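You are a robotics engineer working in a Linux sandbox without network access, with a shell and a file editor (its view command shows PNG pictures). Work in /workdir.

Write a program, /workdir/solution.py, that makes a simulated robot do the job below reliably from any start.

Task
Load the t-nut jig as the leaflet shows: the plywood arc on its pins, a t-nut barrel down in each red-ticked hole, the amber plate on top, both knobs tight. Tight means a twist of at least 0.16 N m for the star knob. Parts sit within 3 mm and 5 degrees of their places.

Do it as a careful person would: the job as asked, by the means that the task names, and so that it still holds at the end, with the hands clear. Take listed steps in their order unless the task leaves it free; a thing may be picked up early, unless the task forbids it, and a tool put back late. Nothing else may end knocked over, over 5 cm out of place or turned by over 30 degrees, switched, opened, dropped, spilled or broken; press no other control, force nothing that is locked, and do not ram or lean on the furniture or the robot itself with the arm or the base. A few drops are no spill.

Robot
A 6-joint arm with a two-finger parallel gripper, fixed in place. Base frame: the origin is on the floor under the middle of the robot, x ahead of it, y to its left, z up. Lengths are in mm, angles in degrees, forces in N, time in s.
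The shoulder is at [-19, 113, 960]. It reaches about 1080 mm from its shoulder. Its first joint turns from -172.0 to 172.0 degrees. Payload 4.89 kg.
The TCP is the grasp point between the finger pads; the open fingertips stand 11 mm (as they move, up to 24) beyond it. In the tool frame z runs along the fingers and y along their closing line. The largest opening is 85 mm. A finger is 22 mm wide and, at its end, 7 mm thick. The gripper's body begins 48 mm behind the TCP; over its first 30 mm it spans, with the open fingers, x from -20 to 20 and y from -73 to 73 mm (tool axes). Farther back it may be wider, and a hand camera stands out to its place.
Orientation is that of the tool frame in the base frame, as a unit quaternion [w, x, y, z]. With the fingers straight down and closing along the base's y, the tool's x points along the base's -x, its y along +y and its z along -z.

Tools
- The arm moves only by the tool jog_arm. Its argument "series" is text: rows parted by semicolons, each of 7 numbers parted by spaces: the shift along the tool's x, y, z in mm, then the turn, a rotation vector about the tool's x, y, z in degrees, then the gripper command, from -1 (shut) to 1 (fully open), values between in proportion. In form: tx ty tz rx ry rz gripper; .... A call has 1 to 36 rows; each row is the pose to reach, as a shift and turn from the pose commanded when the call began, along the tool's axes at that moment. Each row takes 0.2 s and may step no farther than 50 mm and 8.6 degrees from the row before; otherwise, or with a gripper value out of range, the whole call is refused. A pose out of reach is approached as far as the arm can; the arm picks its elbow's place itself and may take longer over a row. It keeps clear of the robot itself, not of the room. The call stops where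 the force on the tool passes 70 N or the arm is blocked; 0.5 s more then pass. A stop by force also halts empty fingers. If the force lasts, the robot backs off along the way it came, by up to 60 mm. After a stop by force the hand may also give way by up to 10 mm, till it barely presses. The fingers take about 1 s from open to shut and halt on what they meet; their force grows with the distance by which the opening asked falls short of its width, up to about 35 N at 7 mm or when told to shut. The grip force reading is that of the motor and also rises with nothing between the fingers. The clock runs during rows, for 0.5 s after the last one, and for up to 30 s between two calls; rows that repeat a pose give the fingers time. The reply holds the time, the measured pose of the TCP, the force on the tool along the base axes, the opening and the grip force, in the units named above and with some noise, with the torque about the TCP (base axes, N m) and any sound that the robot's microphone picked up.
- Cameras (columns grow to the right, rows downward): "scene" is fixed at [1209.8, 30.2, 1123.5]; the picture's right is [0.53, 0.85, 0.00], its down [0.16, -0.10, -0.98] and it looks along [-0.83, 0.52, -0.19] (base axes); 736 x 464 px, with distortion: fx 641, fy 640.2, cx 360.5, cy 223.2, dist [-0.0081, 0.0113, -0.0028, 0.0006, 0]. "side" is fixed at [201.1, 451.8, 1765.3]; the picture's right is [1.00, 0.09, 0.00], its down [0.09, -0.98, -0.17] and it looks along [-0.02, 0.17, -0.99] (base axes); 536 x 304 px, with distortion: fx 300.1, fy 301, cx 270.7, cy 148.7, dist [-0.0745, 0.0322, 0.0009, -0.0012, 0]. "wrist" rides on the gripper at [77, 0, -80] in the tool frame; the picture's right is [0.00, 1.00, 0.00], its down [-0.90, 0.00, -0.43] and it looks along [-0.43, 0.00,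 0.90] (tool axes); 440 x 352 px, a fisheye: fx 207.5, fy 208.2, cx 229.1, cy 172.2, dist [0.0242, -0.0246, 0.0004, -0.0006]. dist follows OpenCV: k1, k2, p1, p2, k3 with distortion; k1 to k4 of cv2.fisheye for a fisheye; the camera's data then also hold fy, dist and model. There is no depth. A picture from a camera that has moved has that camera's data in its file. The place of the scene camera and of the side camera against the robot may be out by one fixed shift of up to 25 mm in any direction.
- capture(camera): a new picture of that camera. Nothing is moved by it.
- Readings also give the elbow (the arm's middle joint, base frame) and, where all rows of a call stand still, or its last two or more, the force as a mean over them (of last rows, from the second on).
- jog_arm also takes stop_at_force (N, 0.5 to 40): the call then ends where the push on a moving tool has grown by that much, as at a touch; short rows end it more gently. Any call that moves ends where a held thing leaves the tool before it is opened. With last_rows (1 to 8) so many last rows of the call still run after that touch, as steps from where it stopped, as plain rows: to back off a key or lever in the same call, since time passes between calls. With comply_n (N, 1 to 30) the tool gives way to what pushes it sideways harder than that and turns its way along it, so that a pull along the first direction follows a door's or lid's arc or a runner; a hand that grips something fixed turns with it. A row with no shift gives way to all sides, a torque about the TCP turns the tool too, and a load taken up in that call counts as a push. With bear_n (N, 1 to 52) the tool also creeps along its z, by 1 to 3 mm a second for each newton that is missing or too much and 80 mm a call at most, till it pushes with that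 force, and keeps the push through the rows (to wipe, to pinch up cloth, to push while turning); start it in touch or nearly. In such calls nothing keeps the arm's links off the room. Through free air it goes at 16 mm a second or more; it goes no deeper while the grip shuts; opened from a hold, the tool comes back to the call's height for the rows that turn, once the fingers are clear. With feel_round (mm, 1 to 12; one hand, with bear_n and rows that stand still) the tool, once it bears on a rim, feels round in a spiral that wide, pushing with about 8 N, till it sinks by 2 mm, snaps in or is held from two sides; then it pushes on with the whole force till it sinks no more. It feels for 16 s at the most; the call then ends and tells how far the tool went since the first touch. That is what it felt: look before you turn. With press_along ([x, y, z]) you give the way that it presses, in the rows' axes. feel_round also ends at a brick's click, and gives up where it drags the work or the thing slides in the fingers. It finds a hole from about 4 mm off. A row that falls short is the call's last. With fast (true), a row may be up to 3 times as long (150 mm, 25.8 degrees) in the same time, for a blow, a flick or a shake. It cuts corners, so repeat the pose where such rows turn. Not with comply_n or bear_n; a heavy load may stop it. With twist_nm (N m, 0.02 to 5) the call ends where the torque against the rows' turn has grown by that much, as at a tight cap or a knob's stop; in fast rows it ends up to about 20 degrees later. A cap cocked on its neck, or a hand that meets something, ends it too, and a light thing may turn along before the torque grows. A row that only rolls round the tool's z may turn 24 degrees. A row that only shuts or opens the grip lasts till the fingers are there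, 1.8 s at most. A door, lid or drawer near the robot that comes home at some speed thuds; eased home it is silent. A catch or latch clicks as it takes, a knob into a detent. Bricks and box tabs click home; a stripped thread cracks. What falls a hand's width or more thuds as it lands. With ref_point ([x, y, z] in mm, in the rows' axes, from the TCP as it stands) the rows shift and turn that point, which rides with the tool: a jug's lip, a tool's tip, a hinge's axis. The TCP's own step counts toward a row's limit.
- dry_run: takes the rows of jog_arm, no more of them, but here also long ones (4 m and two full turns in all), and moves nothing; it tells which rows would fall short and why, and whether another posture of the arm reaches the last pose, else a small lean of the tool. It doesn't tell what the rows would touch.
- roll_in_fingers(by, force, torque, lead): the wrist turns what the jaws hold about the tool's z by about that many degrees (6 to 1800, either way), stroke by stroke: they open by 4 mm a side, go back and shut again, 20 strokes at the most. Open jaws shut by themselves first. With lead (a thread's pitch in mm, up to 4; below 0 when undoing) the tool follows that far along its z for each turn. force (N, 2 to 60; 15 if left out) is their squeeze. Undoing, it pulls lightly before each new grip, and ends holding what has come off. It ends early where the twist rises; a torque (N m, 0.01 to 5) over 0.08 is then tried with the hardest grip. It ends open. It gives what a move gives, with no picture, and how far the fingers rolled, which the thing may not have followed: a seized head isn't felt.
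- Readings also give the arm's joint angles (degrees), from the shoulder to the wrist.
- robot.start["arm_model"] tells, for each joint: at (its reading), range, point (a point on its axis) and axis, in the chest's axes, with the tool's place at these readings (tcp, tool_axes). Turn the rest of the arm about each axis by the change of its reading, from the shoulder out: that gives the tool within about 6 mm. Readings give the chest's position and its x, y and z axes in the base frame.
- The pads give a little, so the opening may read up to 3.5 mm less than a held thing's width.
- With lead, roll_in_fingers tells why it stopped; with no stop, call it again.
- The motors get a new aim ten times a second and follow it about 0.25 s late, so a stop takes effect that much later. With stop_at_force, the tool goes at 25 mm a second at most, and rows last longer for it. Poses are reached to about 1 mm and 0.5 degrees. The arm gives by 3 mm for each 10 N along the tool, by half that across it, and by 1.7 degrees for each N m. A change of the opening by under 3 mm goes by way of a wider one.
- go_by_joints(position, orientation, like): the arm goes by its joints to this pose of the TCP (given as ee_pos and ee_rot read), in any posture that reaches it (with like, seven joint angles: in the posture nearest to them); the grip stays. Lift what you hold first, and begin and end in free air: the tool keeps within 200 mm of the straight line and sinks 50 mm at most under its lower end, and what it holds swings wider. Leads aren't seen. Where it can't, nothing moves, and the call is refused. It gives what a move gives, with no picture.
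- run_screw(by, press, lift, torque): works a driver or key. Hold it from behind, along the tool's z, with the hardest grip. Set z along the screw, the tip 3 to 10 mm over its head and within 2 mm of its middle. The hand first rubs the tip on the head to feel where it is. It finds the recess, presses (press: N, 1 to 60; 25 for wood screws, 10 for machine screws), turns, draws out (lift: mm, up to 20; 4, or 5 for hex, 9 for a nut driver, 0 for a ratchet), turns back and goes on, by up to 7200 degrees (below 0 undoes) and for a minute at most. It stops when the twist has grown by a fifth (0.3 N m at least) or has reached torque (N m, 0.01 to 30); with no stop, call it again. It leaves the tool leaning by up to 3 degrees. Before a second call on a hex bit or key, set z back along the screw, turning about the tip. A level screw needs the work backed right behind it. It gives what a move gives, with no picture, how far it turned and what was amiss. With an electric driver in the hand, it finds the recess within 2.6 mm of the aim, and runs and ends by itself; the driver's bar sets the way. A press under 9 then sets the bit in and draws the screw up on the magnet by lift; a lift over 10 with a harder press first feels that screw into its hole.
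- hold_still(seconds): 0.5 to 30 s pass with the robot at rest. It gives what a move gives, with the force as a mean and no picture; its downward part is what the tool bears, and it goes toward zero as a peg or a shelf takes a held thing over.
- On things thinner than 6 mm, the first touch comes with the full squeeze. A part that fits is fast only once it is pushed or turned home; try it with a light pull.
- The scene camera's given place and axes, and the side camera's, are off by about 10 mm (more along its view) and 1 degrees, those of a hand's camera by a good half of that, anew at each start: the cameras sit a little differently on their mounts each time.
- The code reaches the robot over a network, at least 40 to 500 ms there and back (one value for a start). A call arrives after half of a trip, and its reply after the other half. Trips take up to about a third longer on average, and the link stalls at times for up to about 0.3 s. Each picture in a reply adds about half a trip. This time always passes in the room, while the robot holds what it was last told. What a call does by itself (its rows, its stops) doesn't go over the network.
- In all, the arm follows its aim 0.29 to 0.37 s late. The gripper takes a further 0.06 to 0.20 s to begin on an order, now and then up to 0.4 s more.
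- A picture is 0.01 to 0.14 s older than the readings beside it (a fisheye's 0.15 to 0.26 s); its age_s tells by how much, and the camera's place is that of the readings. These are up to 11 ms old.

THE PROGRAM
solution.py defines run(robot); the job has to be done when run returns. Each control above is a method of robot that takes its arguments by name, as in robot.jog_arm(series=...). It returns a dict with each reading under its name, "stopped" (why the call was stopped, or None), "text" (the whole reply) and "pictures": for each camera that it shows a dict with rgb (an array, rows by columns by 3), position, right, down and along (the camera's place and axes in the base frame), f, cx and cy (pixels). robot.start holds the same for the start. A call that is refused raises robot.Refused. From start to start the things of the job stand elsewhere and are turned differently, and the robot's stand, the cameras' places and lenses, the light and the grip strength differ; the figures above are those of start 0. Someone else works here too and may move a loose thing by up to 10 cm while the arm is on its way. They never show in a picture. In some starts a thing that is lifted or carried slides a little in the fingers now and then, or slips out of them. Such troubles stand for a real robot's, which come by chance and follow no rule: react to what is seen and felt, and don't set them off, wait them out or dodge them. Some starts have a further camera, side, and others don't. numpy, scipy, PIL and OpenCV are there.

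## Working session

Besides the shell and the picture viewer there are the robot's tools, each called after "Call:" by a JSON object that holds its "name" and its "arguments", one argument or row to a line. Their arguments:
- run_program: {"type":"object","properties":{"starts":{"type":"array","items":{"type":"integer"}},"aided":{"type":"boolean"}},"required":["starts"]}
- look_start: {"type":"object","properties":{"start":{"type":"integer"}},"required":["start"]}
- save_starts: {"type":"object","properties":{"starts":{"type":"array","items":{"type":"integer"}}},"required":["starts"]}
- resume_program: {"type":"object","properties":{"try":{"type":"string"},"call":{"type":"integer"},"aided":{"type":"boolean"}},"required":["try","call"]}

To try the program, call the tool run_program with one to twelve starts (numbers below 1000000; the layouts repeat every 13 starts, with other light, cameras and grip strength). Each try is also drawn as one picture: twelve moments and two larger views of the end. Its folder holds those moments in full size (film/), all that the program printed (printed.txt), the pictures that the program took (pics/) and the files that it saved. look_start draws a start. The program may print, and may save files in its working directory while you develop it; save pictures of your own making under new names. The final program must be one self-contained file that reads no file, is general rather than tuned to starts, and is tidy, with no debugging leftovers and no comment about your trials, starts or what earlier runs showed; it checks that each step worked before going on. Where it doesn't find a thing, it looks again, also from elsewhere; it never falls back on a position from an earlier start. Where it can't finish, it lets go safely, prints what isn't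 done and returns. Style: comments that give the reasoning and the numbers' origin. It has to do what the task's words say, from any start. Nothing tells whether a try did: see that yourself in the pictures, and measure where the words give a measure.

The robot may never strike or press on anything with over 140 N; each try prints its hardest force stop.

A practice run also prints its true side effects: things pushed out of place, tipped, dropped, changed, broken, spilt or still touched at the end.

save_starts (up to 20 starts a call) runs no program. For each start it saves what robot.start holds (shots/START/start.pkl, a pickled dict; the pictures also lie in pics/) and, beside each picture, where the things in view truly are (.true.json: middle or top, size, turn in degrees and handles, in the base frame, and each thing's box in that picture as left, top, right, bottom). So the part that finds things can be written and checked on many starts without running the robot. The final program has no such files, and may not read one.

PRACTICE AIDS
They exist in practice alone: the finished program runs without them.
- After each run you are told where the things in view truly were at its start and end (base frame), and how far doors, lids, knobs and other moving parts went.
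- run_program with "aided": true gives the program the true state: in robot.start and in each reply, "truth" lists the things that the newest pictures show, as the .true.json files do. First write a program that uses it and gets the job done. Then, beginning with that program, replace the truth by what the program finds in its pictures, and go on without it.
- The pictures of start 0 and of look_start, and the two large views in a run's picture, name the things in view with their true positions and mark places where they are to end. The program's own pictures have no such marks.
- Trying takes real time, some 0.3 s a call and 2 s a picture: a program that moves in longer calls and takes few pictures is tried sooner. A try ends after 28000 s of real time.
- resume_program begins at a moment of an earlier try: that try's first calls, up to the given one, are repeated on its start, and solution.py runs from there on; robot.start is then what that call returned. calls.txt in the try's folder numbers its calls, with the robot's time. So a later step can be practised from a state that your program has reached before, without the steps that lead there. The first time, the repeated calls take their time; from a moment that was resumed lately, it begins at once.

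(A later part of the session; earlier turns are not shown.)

```bash
cd /workdir; cat parts/10_arm.py parts/20_view.py
```

```text
# ------------------------------------------------------------------------------------------------ the arm

class Arm:
    """Moves the tool to poses in the base frame.

    Rows count from the commanded pose, and the tool scatters round that by about 0.5 mm. So the commanded pose is
    kept here, rather than taken from each reading, which would add the scatter up."""

    def __init__(self, robot):
        self.robot = robot
        start = robot.start
        self.model = {key: np.array(value, float) for key, value in start['arm_model'].items()}
        self.chest, self.chest_axes = np.array(start['chest position']), np.array(start['chest axes']).T
        self.read(start)
        self.aim, self.aim_axes = self.tcp, self.axes
        self.opening = min(self.width, 85.0)

    @property
    def tool(self):
        return Pose(self.tcp, self.axes)

    def read(self, reply):
        w, x, y, z = reply['ee_rot']
        self.tcp, self.axes = np.array(reply['ee_pos'], float), Rotation.from_quat([x, y, z, w]).as_matrix()
        self.joints = np.array(reply['joint angles'], float)
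        self.width = reply['gripper_width']
        self.force = np.array(reply.get('mean force', reply['contact_force']), float)
        self.reply = reply
        return reply

    def chain(self, joints):
        """TCP, tool axes, and each joint's point and axis at these joint angles."""
        model, axes, shift = self.model, self.chest_axes, self.chest
        points, directions = [], []
        for point, axis, change in zip(model['point'], model['axis'], joints - model['at']):
            points.append(axes @ point + shift)
            directions.append(axes @ axis)
            step = cv2.Rodrigues(axis * np.radians(change))[0]
            axes, shift = axes @ step, shift + axes @ (point - step @ point)
        return axes @ model['tcp'] + shift, axes @ model['tool_axes'].T, np.array(points), np.array(directions)

    def solve(self, tcp, axes, joints):
        """Joint angles for a pose, in the posture of the given ones; None when out of reach."""
        joints = joints.copy()
        for _ in range(25):
            now, now_axes, points, directions = self.chain(joints)
            # An error of 1 rad weighs like 300 mm.
            error = np.r_[tcp - now, 300 * cv2.Rodrigues(axes @ now_axes.T)[0].ravel()]
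            if np.linalg.norm(error) < 1.0:
                return joints
            jacobian = np.hstack([np.cross(directions, now - points), 300 * directions]).T
            step = np.degrees(jacobian.T @ np.linalg.solve(jacobian @ jacobian.T + 25 * np.eye(6), error))
            joints += step * min(1.0, 20 / np.abs(step).max())
        return None

    def allowed(self, joints, spare=4.0):
        low, high = self.model['range'].T
        return joints is not None and bool(np.all(((joints > low + spare) & (joints < high - spare)) | (low == high)))

    def posture(self, tool, bend=12.0):
        """Joint angles for a tool pose, or None. An elbow bent by less than `bend` degrees is too near the reach's end."""
        seed = self.joints.copy()
        seed[0] += wrap(heading(tool.origin) - heading(self.tcp))
        seed[3] = max(seed[3], 40.0)
        joints = self.solve(tool.origin, tool.axes, seed)
        if joints is None or joints[3] < bend:
            return None
        joints[6] = wrap(joints[6])
        return joints if self.allowed(joints, 5.0) else None

    def path(self, tcp, axes, step=45.0, since=None):
        """Poses on the straight way to a pose, and the joint angles at its end; None if the joints allow no way.

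        The tool's lean and its roll change evenly. The roll goes the long way round if the wrist's stop bars the short."""
        start, start_axes, joints = since or (self.aim, self.aim_axes, self.joints)
        leans, yaws = [], []
        for frame in (start_axes, axes):
            pivot = np.cross(-UP, frame[:, 2])
            lean = pivot / max(np.linalg.norm(pivot), 1e-9) * np.degrees(np.arccos(np.clip(-frame[2, 2], -1, 1)))
            leans.append(lean)
            yaws.append(heading(from_rotvec(-lean) @ frame[:, 0]))
        short = wrap(yaws[1] - yaws[0])
        for roll in (short, short - np.copysign(360, short)):
            angle = np.hypot(roll, np.linalg.norm(leans[1] - leans[0]))
            count = int(max(1, np.ceil(np.linalg.norm(tcp - start) / step), np.ceil(angle / 7.5)))
            poses = [(start + k * (tcp - start),
                      from_rotvec(leans[0] + k * (leans[1] - leans[0])) @ hand_pose(yaws[0] + k * roll))
                     for k in np.arange(1, count + 1) / count]
            angles = joints
            for pose in poses[:-1][2::3] + poses[-1:]:
                angles = self.solve(*pose, angles)
                if not self.allowed(angles):
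                    break
            else:
                return poses, angles
        return None

    def jog(self, poses, **options):
        grip = np.clip(self.opening / 42.5 - 1, -1, 1)
        rows = [np.r_[self.aim_axes.T @ (tcp - self.aim), rotvec(self.aim_axes.T @ axes), grip] for tcp, axes in poses]
        series = '; '.join(' '.join('%.3f' % value for value in row) for row in rows)
        return self.read(self.robot.jog_arm(series=series, **options))

    def move(self, tcp, axes=None, step=45.0, opening=None, **options):
        """Goes straight to a pose, `step` mm a row. Returns True if a touch that was asked for ended the move."""
        way = self.path(np.array(tcp, float), self.aim_axes if axes is None else axes, step)
        if way is None:
            raise Trouble('a pose is out of reach')
        if opening is not None:
            self.opening = opening
        poses = way[0]
        # 22 rows turn by 165 degrees at most, so that a call's rotation vectors never wrap.
        batch = 22 if np.linalg.norm(rotvec(self.aim_axes.T @ poses[0][1])) > 4.5 else 36
        for first in range(0, len(poses), batch):
            rows = poses[first:first + batch]
            stopped = self.jog(rows, **options)['stopped']
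            self.aim, self.aim_axes = rows[-1]
            if not stopped and self.astray():
                self.rest()     # the arm may only be late
            failed = stopped or self.astray()
            if failed or 'comply_n' in options:
                self.aim, self.aim_axes = self.tcp, self.axes
            if stopped and 'as was asked' in stopped:
                return True
            if failed:
                raise Trouble(stopped.split(': ', 1)[-1].split(';')[0] if stopped else 'the arm fell short of its aim')
        return False

    def astray(self):
        return np.linalg.norm(self.tcp - self.aim) > 8 or np.linalg.norm(rotvec(self.axes.T @ self.aim_axes)) > 3

    def ease(self, tcp, step=2.0, comply_n=20, **options):
        """A short, exact shift. A yielding call counts from where the tool is and follows its rows to about 0.2 mm,
        as long as it has no turn to make."""
        self.aim, self.aim_axes = self.tcp, self.axes
        return self.move(tcp, self.axes, step, comply_n=comply_n, **options)

    def grip(self, opening):
        """Sets the opening (0: shut, with full force) and returns the width that the fingers came to."""
        self.opening = opening
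        self.jog([(self.aim, self.aim_axes)] * 2)
        return self.width

    def rest(self, seconds=0.5):
        return self.read(self.robot.hold_still(seconds=seconds))


# ------------------------------------------------------------------------------------------------ pictures

class Pose:
    """A frame: its origin and axes in the robot's base frame."""

    def __init__(self, origin, axes=None):
        self.origin = np.array(origin, float)
        self.axes = np.eye(3) if axes is None else axes

    @property
    def yaw(self):
        return heading(self.axes[:, 0])

    def __call__(self, points):
        return np.asarray(points, float) @ self.axes.T + self.origin

    def local(self, points):
        return (np.asarray(points, float) - self.origin) @ self.axes

    def times(self, other):
        return Pose(self(other.origin), self.axes @ other.axes)

    def inverse(self):
        return Pose(-self.origin @ self.axes, self.axes.T)

    def nudged(self, change):
        """Shifted by change[:3] (mm) and turned by change[3:] (degrees), along its own axes."""
        return Pose(self(change[:3]), self.axes @ from_rotvec(change[3:]))


def level(origin, yaw):
    return Pose(origin, turn('z', yaw))


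class View:
    """A picture with its camera. Colours are read as logarithms, so that light and colour cast only add to them."""

    def __init__(self, picture, mount=np.zeros(6)):
        u, _, vt = np.linalg.svd(np.column_stack([picture['right'], picture['down'], picture['along']]))
        self.given = Pose(picture['position'], u @ vt)
        self.camera = self.given.nudged(mount)
        self.focal = np.array([picture['f'], picture.get('fy', picture['f'])])
        self.centre = np.array([picture['cx'], picture['cy']])
        self.dist = np.r_[picture.get('dist', []), np.zeros(5)]
        self.fisheye = picture.get('model') == 'fisheye'
        self.rgb = np.asarray(picture['rgb'])[..., :3].astype(np.float32)
        rows, columns = np.indices(self.rgb.shape[:2])
        self.usable = np.ones(self.rgb.shape[:2], np.float32)
        self.crests = None
        if self.fisheye:    # its image circle ends about 1.08 focal lengths from the middle
            self.usable[np.hypot(columns - self.centre[0], rows - self.centre[1]) > 1.03 * self.focal[0]] = 0

    def project(self, points):
        q, k = self.camera.local(points), self.dist
        if self.fisheye:
            r = np.hypot(q[..., 0], q[..., 1]) + 1e-9
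            angle = np.minimum(np.arctan2(r, q[..., 2]), 1.5)
            a = angle ** 2
            bent = angle * (1 + a * (k[0] + a * (k[1] + a * (k[2] + a * k[3]))))
            return q[..., :2] * (bent / r)[..., None] * self.focal + self.centre
        depth = np.maximum(q[..., 2], 1.0)
        x, y = np.clip(q[..., 0] / depth, -1.5, 1.5), np.clip(q[..., 1] / depth, -1.5, 1.5)
        a = x * x + y * y
        gain = 1 + a * (k[0] + a * (k[1] + a * k[4]))
        return np.stack([x * gain + 2 * k[2] * x * y + k[3] * (a + 2 * x * x),
                         y * gain + 2 * k[3] * x * y + k[2] * (a + 2 * y * y)], -1) * self.focal + self.centre

    def sample(self, points):
        """The colours at which these points appear, and whether they are in sight."""
        pixels = self.project(points)
        return np.log(pick(self.rgb, pixels) + 8), pick(self.usable, pixels) > 0.99

    def edges(self, pixels):
        """The sharp edges at these pixels: (cos, sin) of twice the direction across them, about 1 long on a clear edge.

        Edges are thinned to their crests, so that a faint one counts nearly like a strong one, and a soft shadow not."""
        if self.crests is None:
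            fine = np.log(np.maximum(cv2.resize(self.rgb, None, fx=2, fy=2, interpolation=cv2.INTER_CUBIC), 0) + 8)
            dy, dx = np.gradient(cv2.GaussianBlur(fine, None, 1.3), 0.5, axis=(0, 1))
            cos, sin = (dx * dx - dy * dy).mean(axis=2), 2 * (dx * dy).mean(axis=2)
            steep, angle = np.hypot(cos, sin) ** 0.5, np.arctan2(sin, cos)
            here = np.moveaxis(np.indices(steep.shape)[::-1], 0, -1)
            across = np.stack([np.cos(angle / 2), np.sin(angle / 2)], -1)
            beside = {k: pick(steep, here + k * across) for k in (-4, -1, 1, 4)}
            rise = np.maximum(steep - (beside[-4] + beside[4]) / 2 - 0.005, 0)          # grain makes up to 0.005 a pixel
            crest = (steep >= beside[-1]) & (steep > beside[1]) & (cv2.resize(self.usable, None, fx=2, fy=2) > 0.99)
            weight = crest * rise / (rise + 0.012)
            field = np.stack([weight * np.cos(angle), weight * np.sin(angle)], -1)
            self.crests = cv2.GaussianBlur(field, None, 1.8) * 1.8 * np.sqrt(2 * np.pi)
        return pick(self.crests, 2 * pixels + 0.5)

    def hide(self, points, margin=1):
        """Marks the outline of a convex body as out of sight. The fisheye bends its edges, hence their middles."""
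        points = np.vstack([points, [(a + b) / 2 for a, b in itertools.combinations(points, 2)]])
        outline = cv2.convexHull(np.round(self.project(points)).astype(np.int32))
        cv2.fillPoly(self.usable, [outline], 0)
        cv2.polylines(self.usable, [outline], True, 0, 2 * margin + 1)


def pick(image, pixels):
    """The image's values at an array of pixel places, zero outside it."""
    flat = pixels.reshape(-1, 2).astype(np.float32)
    padded = np.vstack([flat, np.zeros((-len(flat) % 512, 2), np.float32)]).reshape(-1, 512, 2)
    values = cv2.remap(image, padded, None, cv2.INTER_LINEAR)
    return values.reshape((-1,) + image.shape[2:])[:len(flat)].reshape(pixels.shape[:-1] + image.shape[2:])


def warmth(colour):
    return colour[..., 0] - colour[..., 2]


def redness(colour):
    return colour[..., 0] - colour[..., 1]


def greenness(colour):
    return colour[..., 1] - (colour[..., 0] + colour[..., 2]) / 2


def ramp(value, low, high):
    return np.clip((value - low) / (high - low), 0, 1)


class Grid:
    """A raster in the x-y plane of a frame; rows run along y."""

    def __init__(self, frame, xs, ys, cell):
        self.frame, self.cell, self.low = frame, cell, np.array([xs[0], ys[0]], float)
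        self.x, self.y = np.meshgrid(np.arange(xs[0], xs[1] + cell / 2, cell), np.arange(ys[0], ys[1] + cell / 2, cell))

    def points(self, z=0.0):
        return self.frame(np.stack([self.x, self.y, np.full(self.x.shape, z)], -1))

    def place(self, row, column, z=0.0):
        return self.frame([*(self.low + self.cell * np.array([column, row])), z])

    def cells(self, points):
        """Column and row of these points."""
        return (self.frame.local(points)[..., :2] - self.low) / self.cell

    def mask(self, outline, grow=0.0):
        mask = np.zeros(self.x.shape, np.uint8)
        corners = [np.round(self.cells(outline) * 16).astype(np.int32)]
        cv2.fillPoly(mask, corners, 1, shift=4)
        if grow > 0:
            cv2.polylines(mask, corners, True, 1, int(round(2 * grow / self.cell)), shift=4)
        return mask > 0

    def match(self, image, outline, period, rim=10.0, step=4.0):
        """Where a shape stands out most from the rim round it: the contrast and the shape's pose."""
        reach = self.cell * np.ceil((np.linalg.norm(outline[:, :2], axis=1).max() + rim) / self.cell)
        stencil = Grid(Pose([0, 0, 0]), (-reach, reach), (-reach, reach), self.cell)
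        best = (-np.inf, None)
        for yaw in np.arange(0, period, step):
            turned = level([0, 0, 0], yaw)(outline)
            inside = stencil.mask(turned)
            around = stencil.mask(turned, rim) & ~inside
            kernel = (inside / inside.sum() - around / around.sum()).astype(np.float32)
            contrast = cv2.filter2D(image.astype(np.float32), -1, kernel, borderType=cv2.BORDER_REPLICATE)
            row, column = np.unravel_index(contrast.argmax(), contrast.shape)
            if contrast[row, column] > best[0]:
                best = (float(contrast[row, column]), level(self.place(row, column), self.frame.yaw + yaw))
        return best


def rectangle(size):
    return np.array([[-1, -1, 0], [1, -1, 0], [1, 1, 0], [-1, 1, 0]]) * np.r_[size, 0] / 2


def circle(radius, count=24, z=0.0):
    return np.array([radius * unit(angle) + z * UP for angle in np.arange(count) * 360 / count])


def arc_outline(count=25):
    angles = np.linspace(-ARC_HALF_ANGLE, ARC_HALF_ANGLE, count)
    return np.array([ARC_CENTRE + r * unit(90 - side * a) for r, side in zip(ARC_RADII, (1, -1)) for a in angles])


def corners(box):
    return np.array(list(itertools.product(*box)), float)


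def spot(view, pose, radius, measure, reach):
    """The middle of a round spot that lies in a frame's x-y plane near its origin, and how far it stands out.

    The spot is where `measure` is high. Its own shading must not pull the middle aside, so the measure is cut off
    at about half of the spot's contrast before the centroid is taken. Returns (None, 0) when out of sight."""
    span = reach + radius + 4
    grid = Grid(pose, (-span, span), (-span, span), 0.4)
    colour, seen = view.sample(grid.points())
    value = measure(colour)
    offsets = np.arange(-int((radius + 3.6) / grid.cell), int((radius + 3.6) / grid.cell) + 1) * grid.cell
    r = np.hypot(*np.meshgrid(offsets, offsets))
    disc, ring = r < radius - 0.5, (r > radius + 1.2) & (r < radius + 3.6)
    contrast = cv2.filter2D(value, -1, (disc / disc.sum() - ring / ring.sum()).astype(np.float32))
    whole = cv2.filter2D((~seen).astype(np.float32), -1, (r < radius + 2.5).astype(np.float32)) < 0.5
    contrast[~whole | (np.hypot(grid.x, grid.y) > reach)] = 0
    best = np.unravel_index(contrast.argmax(), contrast.shape)
    if contrast[best] <= 0:
        return None, 0.0
    x, y = grid.x[best], grid.y[best]
    for _ in range(3):
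        r = np.hypot(grid.x - x, grid.y - y)
        ground = np.median(value[seen & (r > radius + 1.2) & (r < radius + 3.6)])
        weight = ramp(value - ground, 0.2 * contrast[best], 0.6 * contrast[best]) * ramp(radius + 2.2 - r, 0, 1) + 1e-9
        x, y = (weight * grid.x).sum() / weight.sum(), (weight * grid.y).sum() / weight.sum()
    return pose([x, y, 0]), float(contrast[best])
```

```bash
cd /workdir; cat parts/30_jig.py parts/40_fit.py
```

```text
# ------------------------------------------------------------------------------------------------ finding the jig

def spot_base(view, around, reach, cell):
    """The best match for the jig's base in a picture: the largest step in redness on the bench is its red-brown top."""
    grid = Grid(Pose(at_height(around, BENCH_GUESS + BASE_TOP)), (-reach, reach), (-reach, reach), cell)
    colour, seen = view.sample(grid.points())
    if not seen.any():
        return 0.0, None
    red = redness(colour) - np.median(redness(colour)[seen])
    return grid.match(np.clip(red * seen, -0.3, 0.6), rectangle(BASE_SIZE), 180, rim=20, step=cell)


def find_screws(view, jig, reach):
    """The base's grey screw heads in a picture, as (place on the jig, pixel) pairs."""
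    found = []
    for screw in SCREWS:
        middle, contrast = spot(view, Pose(jig(screw), jig.axes), SCREW_RADIUS, lambda colour: -redness(colour), reach)
        if contrast > 0.12:
            found.append((screw, view.project(middle)))
    return found


def fit_mount(views, sightings, jig, mount):
    """The camera's true seat on the hand and the jig's pose that explain all sightings, and their errors in pixels."""
    def errors(values):
        pose = level(values[:3], values[3])
        rows = []
        for view, found in zip(views, sightings):
            view.camera = view.given.nudged(values[4:])
            rows += [view.project(pose(screw)) - pixel for screw, pixel in found]
        return np.array(rows)

    def misfit(values):
        # A sighting is good to 0.2 px. The mount is known to 8 mm and 0.7 degrees, the bench's height to about 15 mm.
        prior = np.r_[values[4:7] / 8, values[7:] / 0.7, (values[2] - BENCH_GUESS) / 15]
        return np.r_[errors(values).ravel() / 0.2, prior]

    values = least_squares(misfit, np.r_[jig.origin, jig.yaw, mount], loss='soft_l1', f_scale=1.5).x
    return level(values[:3], values[3]), values[4:], np.linalg.norm(errors(values), axis=1)


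def face_studs(views, jig):
    """The base's outline and screws are the same after a half turn; the steel of its pins and studs tells which way."""
    steel = np.vstack([PINS - 4 * UP, STUDS - 10 * UP, STUDS - 25 * UP])
    poses = [jig, level(jig.origin, jig.yaw + 180)]
    reds = []
    for pose in poses:
        samples = [view.sample(pose(steel)) for view in views]
        reds.append(np.mean(np.concatenate([redness(colour)[seen] for colour, seen in samples])))
    return poses[int(np.argmin(reds))]


class Eye:
    """The hand camera."""

    def __init__(self, arm):
        self.arm, self.mount, self.calibrated = arm, np.zeros(6), False

    def look(self):
        self.arm.rest()         # a picture is up to 0.26 s older than its readings
        view = View(self.arm.robot.capture(camera='wrist')['pictures']['wrist'], self.mount)
        view.tool = Pose(self.arm.tcp, self.arm.axes)
        for box in hand_boxes(min(self.arm.width, 85.0)):
            view.hide(view.tool(corners(box)), 2 if self.calibrated else 14)
        return view

    def look_from(self, place, axes):
        """A picture with the camera at this place, or as much nearer to the robot as the arm's reach asks."""
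        inward = -unit(heading(place))
        for retreat in range(0, 300, 20):
            tcp = place - axes @ CAMERA + retreat * inward
            if self.arm.path(tcp, axes) is not None:
                break
        self.arm.move(tcp, axes)
        return self.look()

    def find_jig(self):
        """The jig's pose. The start's pictures say where to look first; after that the hand sweeps round the robot."""
        arm, pictures = self.arm, self.arm.robot.start['pictures']
        guesses = (spot_base(View(pictures[name]), arm.chest, 1100, 6)[1] for name in ('side', 'scene') if name in pictures)
        ahead = heading(arm.tcp)
        sweep = (800 * unit(ahead + swing) for swing in (0, 35, -35, 70, -70, 105, -105, 140, -140))
        for place in itertools.chain((guess.origin for guess in guesses if guess is not None), sweep):
            try:
                self.swing_to(heading(place))
                contrast, pose = spot_base(self.look(), 750 * unit(heading(place)), 450, 5)
                if contrast > 0.2:
                    return self.calibrate(level(pose.origin - BASE_TOP * UP, pose.yaw))
            except Trouble as trouble:
                print('The jig is not there:', trouble)
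        raise Trouble('the jig was not found')

    def swing_to(self, bearing):
        """Takes the hand round the robot, high over everything on the bench, to look outward at this bearing."""
        arm = self.arm
        arm.move(at_height(arm.aim, HIGH), opening=85.0)
        now = heading(arm.aim)
        for between in np.linspace(now, bearing, int(abs(bearing - now) / 30) + 2)[1:]:
            arm.move(at_height(640 * unit(between), HIGH), hand_pose(between + 180))

    def calibrate(self, jig):
        """Measures the jig's pose and the camera's seat from the base's four screws.

        Opposite yaws show the seat's sideways error, leans its error in height, and different heights its tilt."""
        if jig.axes[:, 1] @ jig.origin < 0:
            jig = level(jig.origin, jig.yaw + 180)
        stands = [((0, -130, 380), -90, 0), ((0, -60, 290), -90, 0), ((0, -40, 230), -90, 25), ((0, -170, 200), -90, -25),
                  ((-70, -20, 200), 180, 0), ((90, -20, 200), 180, 20), ((70, -20, 200), 0, 0), ((-90, -20, 200), 0, 20)]
        views, sightings, mount = [], [], np.zeros(6)
        for place, yaw, lean in stands:
            views.append(self.look_from(jig(place), hand_pose(jig.yaw + yaw, lean)))
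            views[-1].camera = views[-1].given.nudged(mount)
            if len(views) == 1:
                # Only the real base, at the bench's height, keeps its place and size when seen from elsewhere.
                contrast, pose = spot_base(views[0], jig.origin, 220, 2.5)
                if contrast < 0.2 or apart(pose.origin, jig.origin) > 50:
                    raise Trouble('what looked like the base does not keep its place')
                jig = level(at_height(pose.origin, jig.origin[2]), jig.yaw + wrap(pose.yaw - jig.yaw, 180))
            sightings.append(find_screws(views[-1], jig, 9 if len(views) < 3 else 15))
            if sum(map(len, sightings)) < 2 * len(views):
                raise Trouble('the base shows no screws')
            jig, mount, errors = fit_mount(views, sightings, jig, mount)
        jig, mount, errors = fit_mount(views, [find_screws(view, jig, 2) for view in views], jig, mount)
        if len(errors) < 14 or np.median(errors) > 0.6:
            raise Trouble('the screws do not fit the base')
        self.mount, self.calibrated = mount, True
        return face_studs(views, jig)


# ------------------------------------------------------------------------------------------------ measuring a part
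# A sighting says: the part's point p lies level with the seen place q along the direction m. An edge gives one
# sighting, a hole two. The part's pose is then the one that fits all sightings from all pictures.

def directions(vectors):
    return vectors / np.linalg.norm(vectors, axis=-1, keepdims=True)


def adjust(pose, expected, slack, sightings):
    """The pose that fits the sightings, and their errors in mm. `slack` is how far (mm and degrees, along the part's
    own axes) it may be from the expected pose."""
    points, places, normals, is_edge = (np.concatenate(column) for column in zip(*sightings))

    def errors(values):
        # Blur moves every edge the same little way inward or outward; the last value takes that up.
        return ((expected.nudged(values[:6])(points) - places) * normals).sum(axis=1) + values[6] * is_edge

    def misfit(values):
        scaled = errors(values) / 0.3
        return np.r_[np.sign(scaled) * np.sqrt(np.log1p(scaled ** 2)), values / np.r_[slack, 0.3]]

    change = expected.inverse().times(pose)
    values = least_squares(misfit, np.r_[change.origin, rotvec(change.axes), 0.0]).x
    return expected.nudged(values[:6]), errors(values)


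def sight_edges(view, pose, points, normals, step_of, reach):
    """Sightings of the strongest edge within reach of each of these points; `step_of` rates a change of colour."""
    places, outward = pose(points), normals @ pose.axes.T
    offsets = np.arange(-reach - 1.2, reach + 1.3, 0.2)
    colour, seen = view.sample(places[:, None] + offsets[:, None] * outward[:, None])
    slope = ndimage.gaussian_filter1d(colour, 3.0, axis=1, order=1) / 0.2
    best = step_of(slope)[:, 6:-6].argmax(axis=1) + 6
    found = places + offsets[best, None] * outward
    across = directions(np.cross(np.cross(pose.axes[:, 2], outward), found - view.camera.origin))
    across *= np.sign((across * outward).sum(axis=1))[:, None]
    # Grain alone makes slopes of up to 0.015 a mm. A best place at the end of the search is no edge either.
    good = (step_of(slope)[np.arange(len(best)), best] > 0.025) & (best > 6) & (best < len(offsets) - 7)
    visible = seen.all(axis=1)
    good &= visible
    return (points[good], found[good], across[good], np.ones(good.sum())), int(visible.sum())


def silhouette(view, pose, outline, normals, low, high):
    """The outline of an upright prism as a camera sees it: the lower edge of sides that face it, else the upper."""
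    facing = ((pose.local(view.camera.origin) - outline) * normals).sum(axis=1) > 0
    return outline + np.where(facing, low, high)[:, None] * UP, normals


def trace(views, pose, contour, step_of, slack, reaches):
    """Fits a part's contour to the edges in the pictures. Returns its pose and the share of the contour that fits."""
    expected, share = pose, 0.0
    for reach in reaches:
        results = [sight_edges(view, pose, *contour(view, pose), step_of, reach) for view in views]
        visible = sum(count for _, count in results)
        if sum(len(sightings[0]) for sightings, _ in results) < 10:
            return pose, 0.0
        pose, errors = adjust(pose, expected, slack, [sightings for sightings, _ in results])
        share = (np.abs(errors) < 0.6).sum() / visible
    return pose, share


def arc_contour(view, pose):
    points = arc_outline(40)
    ends = [np.linspace(points[k - 1], points[k], 12)[1:-1] for k in (0, 40)]
    points = np.vstack([ends[0], points[:40], ends[1], points[40:]])
    return points + ARC_THICK * UP, directions(np.cross(UP, np.roll(points, -1, axis=0) - np.roll(points, 1, axis=0))) * -1


def fit_arc(views, pose, slack, reaches):
    """The arc's pose from its holes, and the share of the holes in sight that fit it.

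    From farther off than half their spacing, holes get mixed up; there the light top's outline leads the way.
    The holes are sought in the red channel, where the ticks beside them hardly show."""
    expected, share = pose, 0.0
    if reaches[0] > 6:
        pose = trace(views, pose, arc_contour, lambda slope: -slope.mean(axis=-1), slack, reaches)[0]
    for reach in (4.0, 2.0):
        sightings, visible = [], 0
        for view, hole in itertools.product(views, ARC_HOLES):
            middle, contrast = spot(view, Pose(pose(hole), pose.axes), HOLE_RADIUS, lambda colour: -colour[..., 0], reach)
            visible += middle is not None
            if contrast > 0.2:
                ray = directions(middle - view.camera.origin)
                across = directions(np.cross(ray, pose.axes[:, 0]))
                sightings.append((np.array([hole] * 2), np.array([middle] * 2), np.array([across, np.cross(ray, across)]), np.zeros(2)))
        if len(sightings) < 6:
            return pose, 0.0
        pose, errors = adjust(pose, expected, slack, sightings)
        share = (np.hypot(errors[::2], errors[1::2]) < 0.7).sum() / visible
    return pose, share


def ticked_holes(views, arc):
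    """The holes with a red line on either side. The lines run along the arc, out to 18 mm from the hole."""
    ticked = []
    for hole, angle in zip(NUT_HOLES, HOLE_ANGLES):
        line = hole + np.outer([-15, -12, -9, 9, 12, 15], unit(-angle))
        steps = []
        for view in views:
            (on, seen), (outer, _), (inner, _) = (view.sample(arc(line + side * unit(90 - angle))) for side in (0, 4.5, -4.5))
            steps += list((redness(on) - np.minimum(redness(outer), redness(inner)))[seen])
        if steps and np.median(steps) > 0.15:
            ticked.append(hole)
    return ticked


def plate_contour(view, pose):
    (length, width), points, normals = PLATE_SIZE, [], []
    for side in (-1, 1):
        points += [(x, side * width / 2, 0) for x in np.linspace(-length / 2 + 5, length / 2 - 5, 33)]
        points += [(side * length / 2, y, 0) for y in np.linspace(-width / 2 + 4, width / 2 - 4, 14)]
        normals += [(0, side, 0)] * 33 + [(side, 0, 0)] * 14
    return silhouette(view, pose, np.array(points, float), np.array(normals, float), 0.0, PLATE_THICK - 1.0)


def fit_plate(views, pose, slack, reaches):
    """Whatever lies under the amber plate looks warmer through it."""
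    return trace(views, pose, plate_contour, lambda slope: -warmth(slope), slack, reaches)


def knob_contour(view, pose):
    angles = np.radians(np.arange(0, 360, 7.5))
    radial = np.stack([np.cos(angles), np.sin(angles), 0 * angles], 1)
    radii, lobes = 15.6 + 1.6 * np.cos(6 * angles), 6 * 1.6 * np.sin(6 * angles)
    normals = directions(radial * radii[:, None] + np.cross(UP, radial) * lobes[:, None])
    return silhouette(view, pose, radial * radii[:, None], normals, KNOB_HEIGHT - 12.5, KNOB_HEIGHT - 1.5)


def fit_knob(views, pose, slack, reaches):
    """The black head has a sheen, but is poorer in blue than the bench, and poorer in red than the jig. Which of the
    two lies behind it, and its lobes' turn, are found by trial."""
    fits = [trace(views, pose.nudged([0, 0, 0, 0, 0, yaw]), knob_contour, lambda slope: slope[..., channel], slack, reaches)
            for channel in (0, 2) for yaw in (0, 20, 40)]
    return max(fits, key=lambda fit: fit[1])


def any_step(slope):
    return np.linalg.norm(slope, axis=-1) / np.sqrt(3)


def flange_contour(view, pose):
    radial = circle(1.0, 36)
    rim, normals = silhouette(view, pose, FLANGE_RADIUS * radial, radial, NUT_HEIGHT - FLANGE_THICK, NUT_HEIGHT)
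    return np.vstack([rim, circle(BORE_RADIUS, 18, NUT_HEIGHT)]), np.vstack([normals, -circle(1.0, 18)])


def fit_flange(views, pose, slack, reaches):
    """A nut that shows its flange's face. Steel mirrors the room, so its edges may step either way."""
    return trace(views, pose, flange_contour, any_step, slack, reaches)


def nut_edges(camera):
    """The edges of a nut that a camera at this place (in the nut's frame) sees: points 2 mm apart, and their tangents."""
    ring, small = circle(1.0, 34), circle(1.0, 12)
    side = directions(np.cross(UP, camera)) * BARREL_RADIUS
    barrel = np.array([k * side + z * UP for k in (-1, 1) for z in np.arange(1.0, NUT_HEIGHT - 3, 2.0)])
    points = [FLANGE_RADIUS * ring + (NUT_HEIGHT - FLANGE_THICK / 2) * UP, barrel]
    tangents = [np.cross(UP, ring), np.tile(UP, (len(barrel), 1))]
    if camera[2] > NUT_HEIGHT:
        far = small[small @ camera > 0]
        points += [BORE_RADIUS * small + NUT_HEIGHT * UP, BARREL_RADIUS * far]
        tangents += [np.cross(UP, small), np.cross(UP, far)]
    else:
        points += [BARREL_RADIUS * small]
        tangents += [np.cross(UP, small)]
    points, tangents = np.vstack(points), np.vstack(tangents)
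    # What lies below the flange is hidden where the line of sight passes through it.
    share = (NUT_HEIGHT - points[:, 2:]) / (camera[2] - points[:, 2:])
    crossing = points + share * (camera - points)
    hidden = (camera[2] > NUT_HEIGHT) & (points[:, 2] < NUT_HEIGHT - 2) & (np.hypot(crossing[:, 0], crossing[:, 1]) < FLANGE_RADIUS)
    return points[~hidden], tangents[~hidden]


def nut_scores(views, pose, shifts):
    """For each shift of a nut at this pose, the length in mm of its contour that lies on edges, as a mean of the views."""
    total = np.zeros(len(shifts))
    for view in views:
        camera = pose.local(view.camera.origin)
        points, tangents = nut_edges(camera)
        sight = directions(camera - NUT_HEIGHT * UP)
        lengths = 2.0 * np.linalg.norm(np.cross(tangents, sight), axis=1)
        # Seen from its side, both halves of the flange's rim fall on one line, which must not count twice.
        lengths[points[:, 2] > NUT_HEIGHT - 2] *= 0.5 + 0.5 * ramp(abs(sight[2]), 0.05, 0.3)
        dx, dy = directions(view.project(pose(points + 0.1 * tangents)) - view.project(pose(points))).T
        edges = view.edges(view.project(pose(points) + shifts[:, None]))
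        total += (edges[..., 0] * (dy * dy - dx * dx) - edges[..., 1] * 2 * dx * dy) @ lengths
    return total / len(views)


def knob_scores(views, pose, shifts):
    """For each shift of a knob at this pose, the percentage of its skin that looks black, as a mean of the views.
    Black is half as bright, in the brightest channel, as what lies round about; no shadow is that deep."""
    skin = pose(np.vstack([circle(15, 24, 13.5), circle(15, 24, KNOB_HEIGHT - 1), circle(HUB_RADIUS - 0.5, 12, 0.5), circle(HUB_RADIUS, 12, 6)]))
    total = np.zeros(len(shifts))
    for view in views:
        around, seen = view.sample(skin.mean(axis=0) + circle(45, 48))
        light = np.median(around.max(axis=-1)[seen]) if seen.any() else 0.0
        colour, seen = view.sample(skin + shifts[:, None])
        total += (ramp(light - colour.max(axis=-1), 0.15, 0.55) * seen).sum(axis=1) / np.maximum(seen.sum(axis=1), 1)
    return 100 * total / len(views)


def resting(shape, place, tilt, bearing):
    """A round part with its middle over `place` and its lowest point level with it, its stem tilted to this bearing."""
    axes = turn('z', bearing) @ turn('y', -tilt)
    return Pose(place - at_height(axes[:, 2] * shape[:, 2].max() / 2, (shape @ axes[2]).min()), axes)


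def fit_resting(views, shape, tilts, scores, place, uneven):
    """The pose of a round part within 10 mm of a place, and its score.

    On level ground it rests at one of its tilts. On uneven ground, it may lie higher, in a hole, or lean on something."""
    offsets, lifts = (np.arange(-9, 9.1, 1.5), np.arange(-7.5, 10.1, 2.5)) if uneven else (np.arange(-10, 10.1, 1.25), [0.0])
    shifts = np.array([(x, y, z) for x in offsets for y in offsets for z in lifts if np.hypot(x, y) <= 10])
    trials = []
    for tilt in tilts:
        for bearing in range(0, 360, 15) if tilt % 180 else [0]:
            found = scores(views, resting(shape, place, tilt, bearing), shifts)
            x, y, z = shifts[found.argmax()]
            trials.append((found.max(), np.array([x, y, bearing / 8, z, tilt / 8])))    # 8 degrees weigh like a mm
    fits = []
    for _, start in sorted(trials, key=lambda trial: -trial[0])[:5]:
        def pose_of(free):
            x, y, bearing, z, tilt = np.r_[free, start[len(free):]]
            return resting(shape, place + [x, y, z], 8 * tilt, 8 * bearing)

        count = 5 if uneven else 3
        simplex = start[:count] + 0.7 * np.vstack([np.zeros(count), np.eye(count)])
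        best = minimize(lambda free: -scores(views, pose_of(free), np.zeros((1, 3)))[0], start[:count], method='Nelder-Mead',
                        options={'initial_simplex': simplex, 'xatol': 0.05, 'fatol': 0.05, 'maxfev': 200})
        fits.append((pose_of(best.x), -best.fun))
    return max(fits, key=lambda fit: fit[1])
```

```bash
cd /workdir; cat parts/50_survey.py parts/55_things.py
```

```text
# ------------------------------------------------------------------------------------------------ surveying the bench

def disc(radius):
    """A round stencil; the radius is in cells."""
    size = 2 * int(round(radius)) + 1
    return cv2.getStructuringElement(cv2.MORPH_ELLIPSE, (size, size))


def grown(mask, radius):
    return cv2.dilate(mask.astype(np.uint8), disc(radius)) > 0


def opened(mask, radius):
    return cv2.morphologyEx(mask.astype(np.uint8), cv2.MORPH_OPEN, disc(radius)) > 0


class Survey:
    """The bench as seen from above, blended from several pictures, and the places where parts seem to lie.

    Colours count from the blue bench's own. In warmth, steel, the knobs and the leaflets lie about 0.25 above it,
    and wood and amber 0.45 or more."""

    def __init__(self, views, jig):
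        self.views, self.jig = views, jig
        self.grid = grid = Grid(jig, (-420, 600), (-330, 300), 1.5)
        colours, weights = self.layers(10.0)
        self.seen = weights.sum(axis=0) > 0
        mosaic = self.blend(colours, weights)
        middle = (np.abs(grid.x) < 330) & (grid.y > -250) & (grid.y < 100) & self.seen
        self.bench_warmth = np.percentile(warmth(mosaic)[middle], 35)
        self.warm = warmth(mosaic) - self.bench_warmth
        self.bare = opened(self.seen & (self.warm < 0.15) & (greenness(mosaic) < np.median(greenness(mosaic)[middle]) + 0.1), 3)
        self.light = mosaic.mean(axis=-1) - np.median(mosaic.mean(axis=-1)[middle & self.bare])
        wide = opened(self.bare, 10)
        self.on_bench = (grid.x > grid.x[wide].min() - 10) & (grid.y > grid.y[wide].min() - 10)   # with its wooden edge

    def layers(self, z):
        """Each picture's colours at this height, and its weight: the nearer and the steeper, the more."""
        points, colours, weights = self.grid.points(z), [], []
        for view in self.views:
            colour, seen = view.sample(points)
            ray = view.camera.origin - points
            colours.append(colour)
            weights.append(seen * (300 * ray[..., 2] / (ray ** 2).sum(axis=-1)) ** 4)
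        return np.array(colours), np.array(weights, np.float32)

    @staticmethod
    def blend(values, weights):
        weights = weights.reshape(weights.shape + (1,) * (values.ndim - weights.ndim))
        return (values * weights).sum(axis=0) / (weights.sum(axis=0) + 1e-12)

    def shape(self, image, outline, period, taken):
        """The best match for a shape, at half the resolution, outside the outlines that are taken."""
        for other in taken:
            image = image * ~self.grid.mask(other, 3)
        coarse = Grid(self.jig, self.grid.x[0, [0, -1]], self.grid.y[[0, -1], 0], 2 * self.grid.cell)
        image = cv2.GaussianBlur((image * self.on_bench).astype(np.float32), None, 1.0)[::2, ::2]
        middle = (outline.min(axis=0) + outline.max(axis=0)) / 2
        contrast, pose = coarse.match(image, outline - middle, period, rim=8, step=3)
        return contrast, Pose(pose(-middle), pose.axes)

    def arc(self):
        """The arc is the one part that is both warm and much lighter than the bench."""
        return self.shape(ramp(self.warm, 0.2, 0.4) * ramp(self.light, 0.05, 0.25), arc_outline(), 360, [])

    def slab(self, size, taken):
        return self.shape(ramp(self.warm, 0.12, 0.35), rectangle(size), 180, taken)

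    def peaks(self, image, least, spacing):
        image, found = image.copy(), []
        while image.max() > least and len(found) < 12:
            row, column = np.unravel_index(image.argmax(), image.shape)
            found.append((self.grid.place(row, column), float(image[row, column])))
            image[np.hypot(self.grid.x - self.grid.x[row, column], self.grid.y - self.grid.y[row, column]) < spacing] = 0
        return found

    def knobs(self, allowed):
        """Dark discs, warmer than a shadow on the bench but less warm than wood."""
        colours, weights = self.layers(KNOB_HEIGHT - 6)
        colour = self.blend(colours, weights)
        blue = colour[..., 2] - np.median(colour[..., 2][self.bare & self.on_bench])
        warm = warmth(colour) - self.bench_warmth
        dark = ramp(-blue, 0.3, 0.55) * ramp(warm, 0.06, 0.14) * ramp(warm, 0.6, 0.45) * allowed
        inner = disc(13 / self.grid.cell).astype(np.float32)
        return self.peaks(cv2.filter2D(dark.astype(np.float32), -1, inner / inner.sum()), 0.7, 30)

    def nuts(self, allowed):
        """Spots full of fine edges. A tipped nut mirrors the bench and shows by little else."""
        points, cell, densities = self.grid.points(10.0), self.grid.cell, []
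        colours, weights = self.layers(10.0)
        stencil = disc(FLANGE_RADIUS / cell + 1).astype(np.float32)
        for view, colour, weight in zip(self.views, colours, weights):
            usable = allowed & (weight > 0) & ~grown(warmth(colour) - self.bench_warmth > 0.42, 3 / cell)
            edges = np.linalg.norm(view.edges(view.project(points)), axis=-1) * usable
            share = cv2.filter2D(usable.astype(np.float32), -1, stencil / stencil.sum())
            densities.append(cv2.filter2D(edges, -1, stencil / stencil.sum()) / np.sqrt(np.maximum(share, 0.5)))
        return self.peaks(cv2.GaussianBlur(self.blend(np.array(densities), weights), None, 2.0), 0.12, 21)

    def other_heights(self, taken):
        """How high the things that are no part of the job may stand, cell by cell.

        A leaflet leans back by 30 degrees, so it rises by 1.8 mm for each mm behind its foot. The same slope, from a
        20 mm edge on all sides, covers a board with what stands on it."""
        grid, cell = self.grid, self.grid.cell
        strange = ~self.bare & self.on_bench & self.seen
        for outline in taken:
            strange &= ~grid.mask(outline, 10)
        other = grown(opened(strange, 23 / cell), 9 / cell) & strange       # what is wider than a knob, corners and all
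        heights = other * (20 + 1.8 * cell * ndimage.distance_transform_edt(other))
        behind = np.maximum.accumulate(opened(other & (grid.y > 90), 15 / cell), axis=0)
        return np.minimum(np.maximum(heights, behind * (10 + 1.8 * cell * np.cumsum(behind, axis=0))), HIGH - BENCH_GUESS - 70)


# ------------------------------------------------------------------------------------------------ the parts

def slab_points(outline, top):
    """Points on a slab: 5 mm apart on its top and 2.5 mm along its rims."""
    low, high = outline.min(axis=0), outline.max(axis=0)
    grid = Grid(Pose([0, 0, 0]), (low[0], high[0]), (low[1], high[1]), 5.0)
    inside = grid.points(top)[ndimage.binary_erosion(grid.mask(outline))]
    sides = zip(outline, np.roll(outline, 1, axis=0))
    rim = np.vstack([np.linspace(a, b, int(apart(a, b) / 2.5) + 1, endpoint=False) for a, b in sides])
    return np.vstack([inside, rim, rim + top * UP])


def rings(*sizes):
    return np.vstack([circle(radius, int(2.5 * radius), z) for radius, z in sizes])


def upright_lean(axis):
    """The hand's lean at which a held part stands upright; `axis` is the part's z in the tool frame."""
    return float(np.degrees(np.arctan2(axis[0], -axis[2])))


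class Part:
    """A part of the kit, and the pose at which it was last seen. Each kind has
    number  how many the kit holds;
    shape   points on it;
    sights  the points to aim the camera at, one for each picture;
    width   what the fingers read on it;
    entry   how far above its seat it first meets the pins, the hole or the studs;
    turns   the turns about its z that leave it the same;
    noise   by how many mm a fit from one side may be out;
    shares  the least share of its contour that fits where it really is."""

    def __init__(self, pose):
        self.pose, self.seated, self.sure = pose, False, False

    @property
    def points(self):
        return self.pose(self.shape)

    @property
    def middle(self):
        return self.pose((self.shape.min(axis=0) + self.shape.max(axis=0)) / 2)

    @property
    def tilt(self):
        return float(np.degrees(np.arccos(np.clip(self.pose.axes[2, 2], -1, 1))))

    def pinch(self, point, axes, depth, aside=0.0):
        """The tool pose that has this point of the part between the pads, `depth` mm from the fingertips."""
        return Pose(self.pose(point) - axes @ [aside, 0, finger_reach(self.width) - depth], axes)

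    def difference(self, a, b):
        return float(np.linalg.norm(a(self.sights) - b(self.sights), axis=1).max())

    def strayed(self, views, pose, slack):
        """The pose that the pictures show near this one, and by how many mm it differs; (None, inf) if they show none."""
        found, share = self.fit(views, pose, slack, (4.0, 2.0, 1.3))
        return (found, self.difference(found, pose)) if share > self.least_share else (None, np.inf)


class Slab(Part):
    @property
    def top(self):
        return self.pose(self.outline + self.shape[:, 2].max() * UP)

    def locate(self, views, uneven):
        """Measures the part near its pose on the bench. Returns whether it is there. It may lie aslant on something."""
        floor = self.pose.origin[2]
        self.pose, share = self.fit(views, self.pose, FREE, (16.0, 10.0, 6.0, 3.0, 1.5))
        if self.tilt < 2.5 and self.pose.origin[2] < floor + 2.5:
            self.pose, share = self.fit(views, level(at_height(self.pose.origin, floor), self.pose.yaw), FLAT, (3.0, 1.5))
        self.sure = True
        return share > self.least_share

    def grasps(self):
        """Across the part, as (penalty, tool pose, opening); the fingertips end 2 to 3 mm over its underside."""
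        for (penalty, point, yaw), margin, shallow in itertools.product(self.holds(), (13, 7), (0, 3)):
            tool = self.pinch(point, self.pose.axes @ hand_pose(yaw), self.depth - shallow)
            yield penalty + (13 - margin) / 3 + 2 * shallow, tool, self.width + margin


class Arc(Slab):
    name, number, width, depth, entry, turns, noise, least_share = 'plywood arc', 1, 62.0, 5.0, 12.0, [0], 0.6, 0.6
    outline = arc_outline()
    shape, sights = slab_points(outline, ARC_THICK), [(x, 5, ARC_THICK) for x in (-50, 50, 50, -50)]
    fit = staticmethod(fit_arc)

    @staticmethod
    def holds():
        for angle, flip in itertools.product(range(-30, 31, 5), (0, 180)):
            yield abs(angle) / 8, ARC_CENTRE + np.mean(ARC_RADII) * unit(90 - angle) + ARC_THICK / 2 * UP, flip - angle


class Plate(Slab):
    name, number, width, depth, entry, turns, noise, least_share = 'amber plate', 1, 58.0, 3.0, 18.5, [0, 180], 2.5, 0.4
    outline = rectangle(PLATE_SIZE)
    shape, sights = slab_points(outline, PLATE_THICK), [(x, 0, PLATE_THICK) for x in (-90, 90, 90, -90)]
    fit = staticmethod(fit_plate)

    @staticmethod
    def holds():
        """Best is 30 mm toward the camera's side: from there the camera sees the plate's end."""
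        for along, flip in itertools.product(range(-60, 81, 10), (0, 180)):
            yield abs(along - 30) / 20, along * unit(flip) + PLATE_THICK / 2 * UP, flip


class Round(Part):
    """A head on a stem. Besides upright, it can rest at other `tilts`. Pictures of it score at least `least_score`,
    and two that score `sure_score` leave no doubt that it is upright."""

    turns = range(0, 360, 15)

    @property
    def width(self):
        return self.stem_width if self.tilt > 160 else self.head_width

    def locate(self, views, uneven):
        """Measures the part near its pose on some surface. Returns whether it is there."""
        place = at_height(self.middle, self.points[:, 2].min())
        pose, self.score = fit_resting(views, self.shape, self.tilts, self.scores, place, uneven)
        self.pose = pose
        if self.tilt < 8:
            self.pose = self.fit(views, level(pose.origin, 0), (2, 2, 3 if uneven else 0.2, 0.1, 0.1, 20), (2.0, 1.2))[0]
        self.sure = self.tilt < 8 and self.score > self.sure_score and not uneven
        return self.score > self.least_score

    def strayed(self, views, pose, slack):
        if pose.axes[2, 2] > 0.95:
            return super().strayed(views, pose, slack)
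        shifts = np.vstack([circle(radius, 12) for radius in (0.5, 1.0, 2.0, 3.0)])
        scores = self.scores(views, pose, shifts) * (1 - np.linalg.norm(shifts, axis=1) / 40)
        shift = shifts[scores.argmax()]
        return (Pose(pose.origin + shift, pose.axes), np.linalg.norm(shift)) if scores.max() > 0.7 * self.least_score else (None, np.inf)

    def grasps(self):
        """Across the head, as (penalty, tool pose, opening). A part that stands on its head is taken by its stem's end
        with the pads' lower corner, which then clears a nut's prongs.

        A leaning hand reaches farther, and a change of lean rights a part; either way it must be set down and taken
        again. The grasp starts from a lean that leaves room for the change."""
        axis = self.pose.axes[:, 2]
        yaws = heading(axis) + np.array([0, 180]) if 8 < self.tilt < 160 else range(0, 360, 15)
        for yaw, lean in itertools.product(yaws, range(-40, 41, 10)):
            axes = hand_pose(yaw, lean)
            needed = upright_lean(axes.T @ axis)
            penalty = 7 * (abs(needed) > 8) + (abs(needed) + abs(lean)) / 20 + abs(needed - np.clip(needed, *LEANS)) / 3
            if self.tilt > 160:
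                holds = [(0, self.pinch((0, 0, 2.5), axes, 2.0, -7.0 * np.sign(lean)))] * (abs(lean) <= 30)
            else:
                holds = [(abs(aside) / 2, self.pinch(self.head, axes, self.depth, aside)) for aside in (0, -4, 4)]
            for (more, tool), margin in itertools.product(holds, (12, 7, 4)):
                yield penalty + more + (12 - margin) / 3, tool, self.width + margin


class Knob(Round):
    name, number, entry, noise, least_share = 'star knob', 2, 0.0, 1.5, 0.4
    head, head_width, stem_width, depth = (0, 0, KNOB_HEIGHT - 6.5), 2 * KNOB_RADIUS, 2 * HUB_RADIUS, 6.0
    shape = rings((KNOB_RADIUS, KNOB_HEIGHT), (11, KNOB_HEIGHT), (5, KNOB_HEIGHT), (KNOB_RADIUS, KNOB_HEIGHT / 2), (HUB_RADIUS, 0))
    sights, tilts, least_score, sure_score = [(0, 0, KNOB_HEIGHT - 6.5)] * 2, (0, 54, 90, 180), 75, 90
    fit, scores = staticmethod(fit_knob), staticmethod(knob_scores)


class Nut(Round):
    name, number, entry, noise, least_share = 't-nut', 6, 6.7, 1.5, 0.3
    head, head_width, stem_width, depth = (0, 0, NUT_HEIGHT - FLANGE_THICK / 2), 2 * FLANGE_RADIUS, 2 * BARREL_RADIUS, 4.5
    shape = rings((FLANGE_RADIUS, NUT_HEIGHT), (FLANGE_RADIUS, NUT_HEIGHT - FLANGE_THICK), (5, NUT_HEIGHT), (BARREL_RADIUS, 0))
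    sights, tilts, least_score, sure_score = [(0, 0, NUT_HEIGHT - 4)] * 2, (0, 63, 180), 14, 35
    fit, scores = staticmethod(fit_flange), staticmethod(nut_scores)
```

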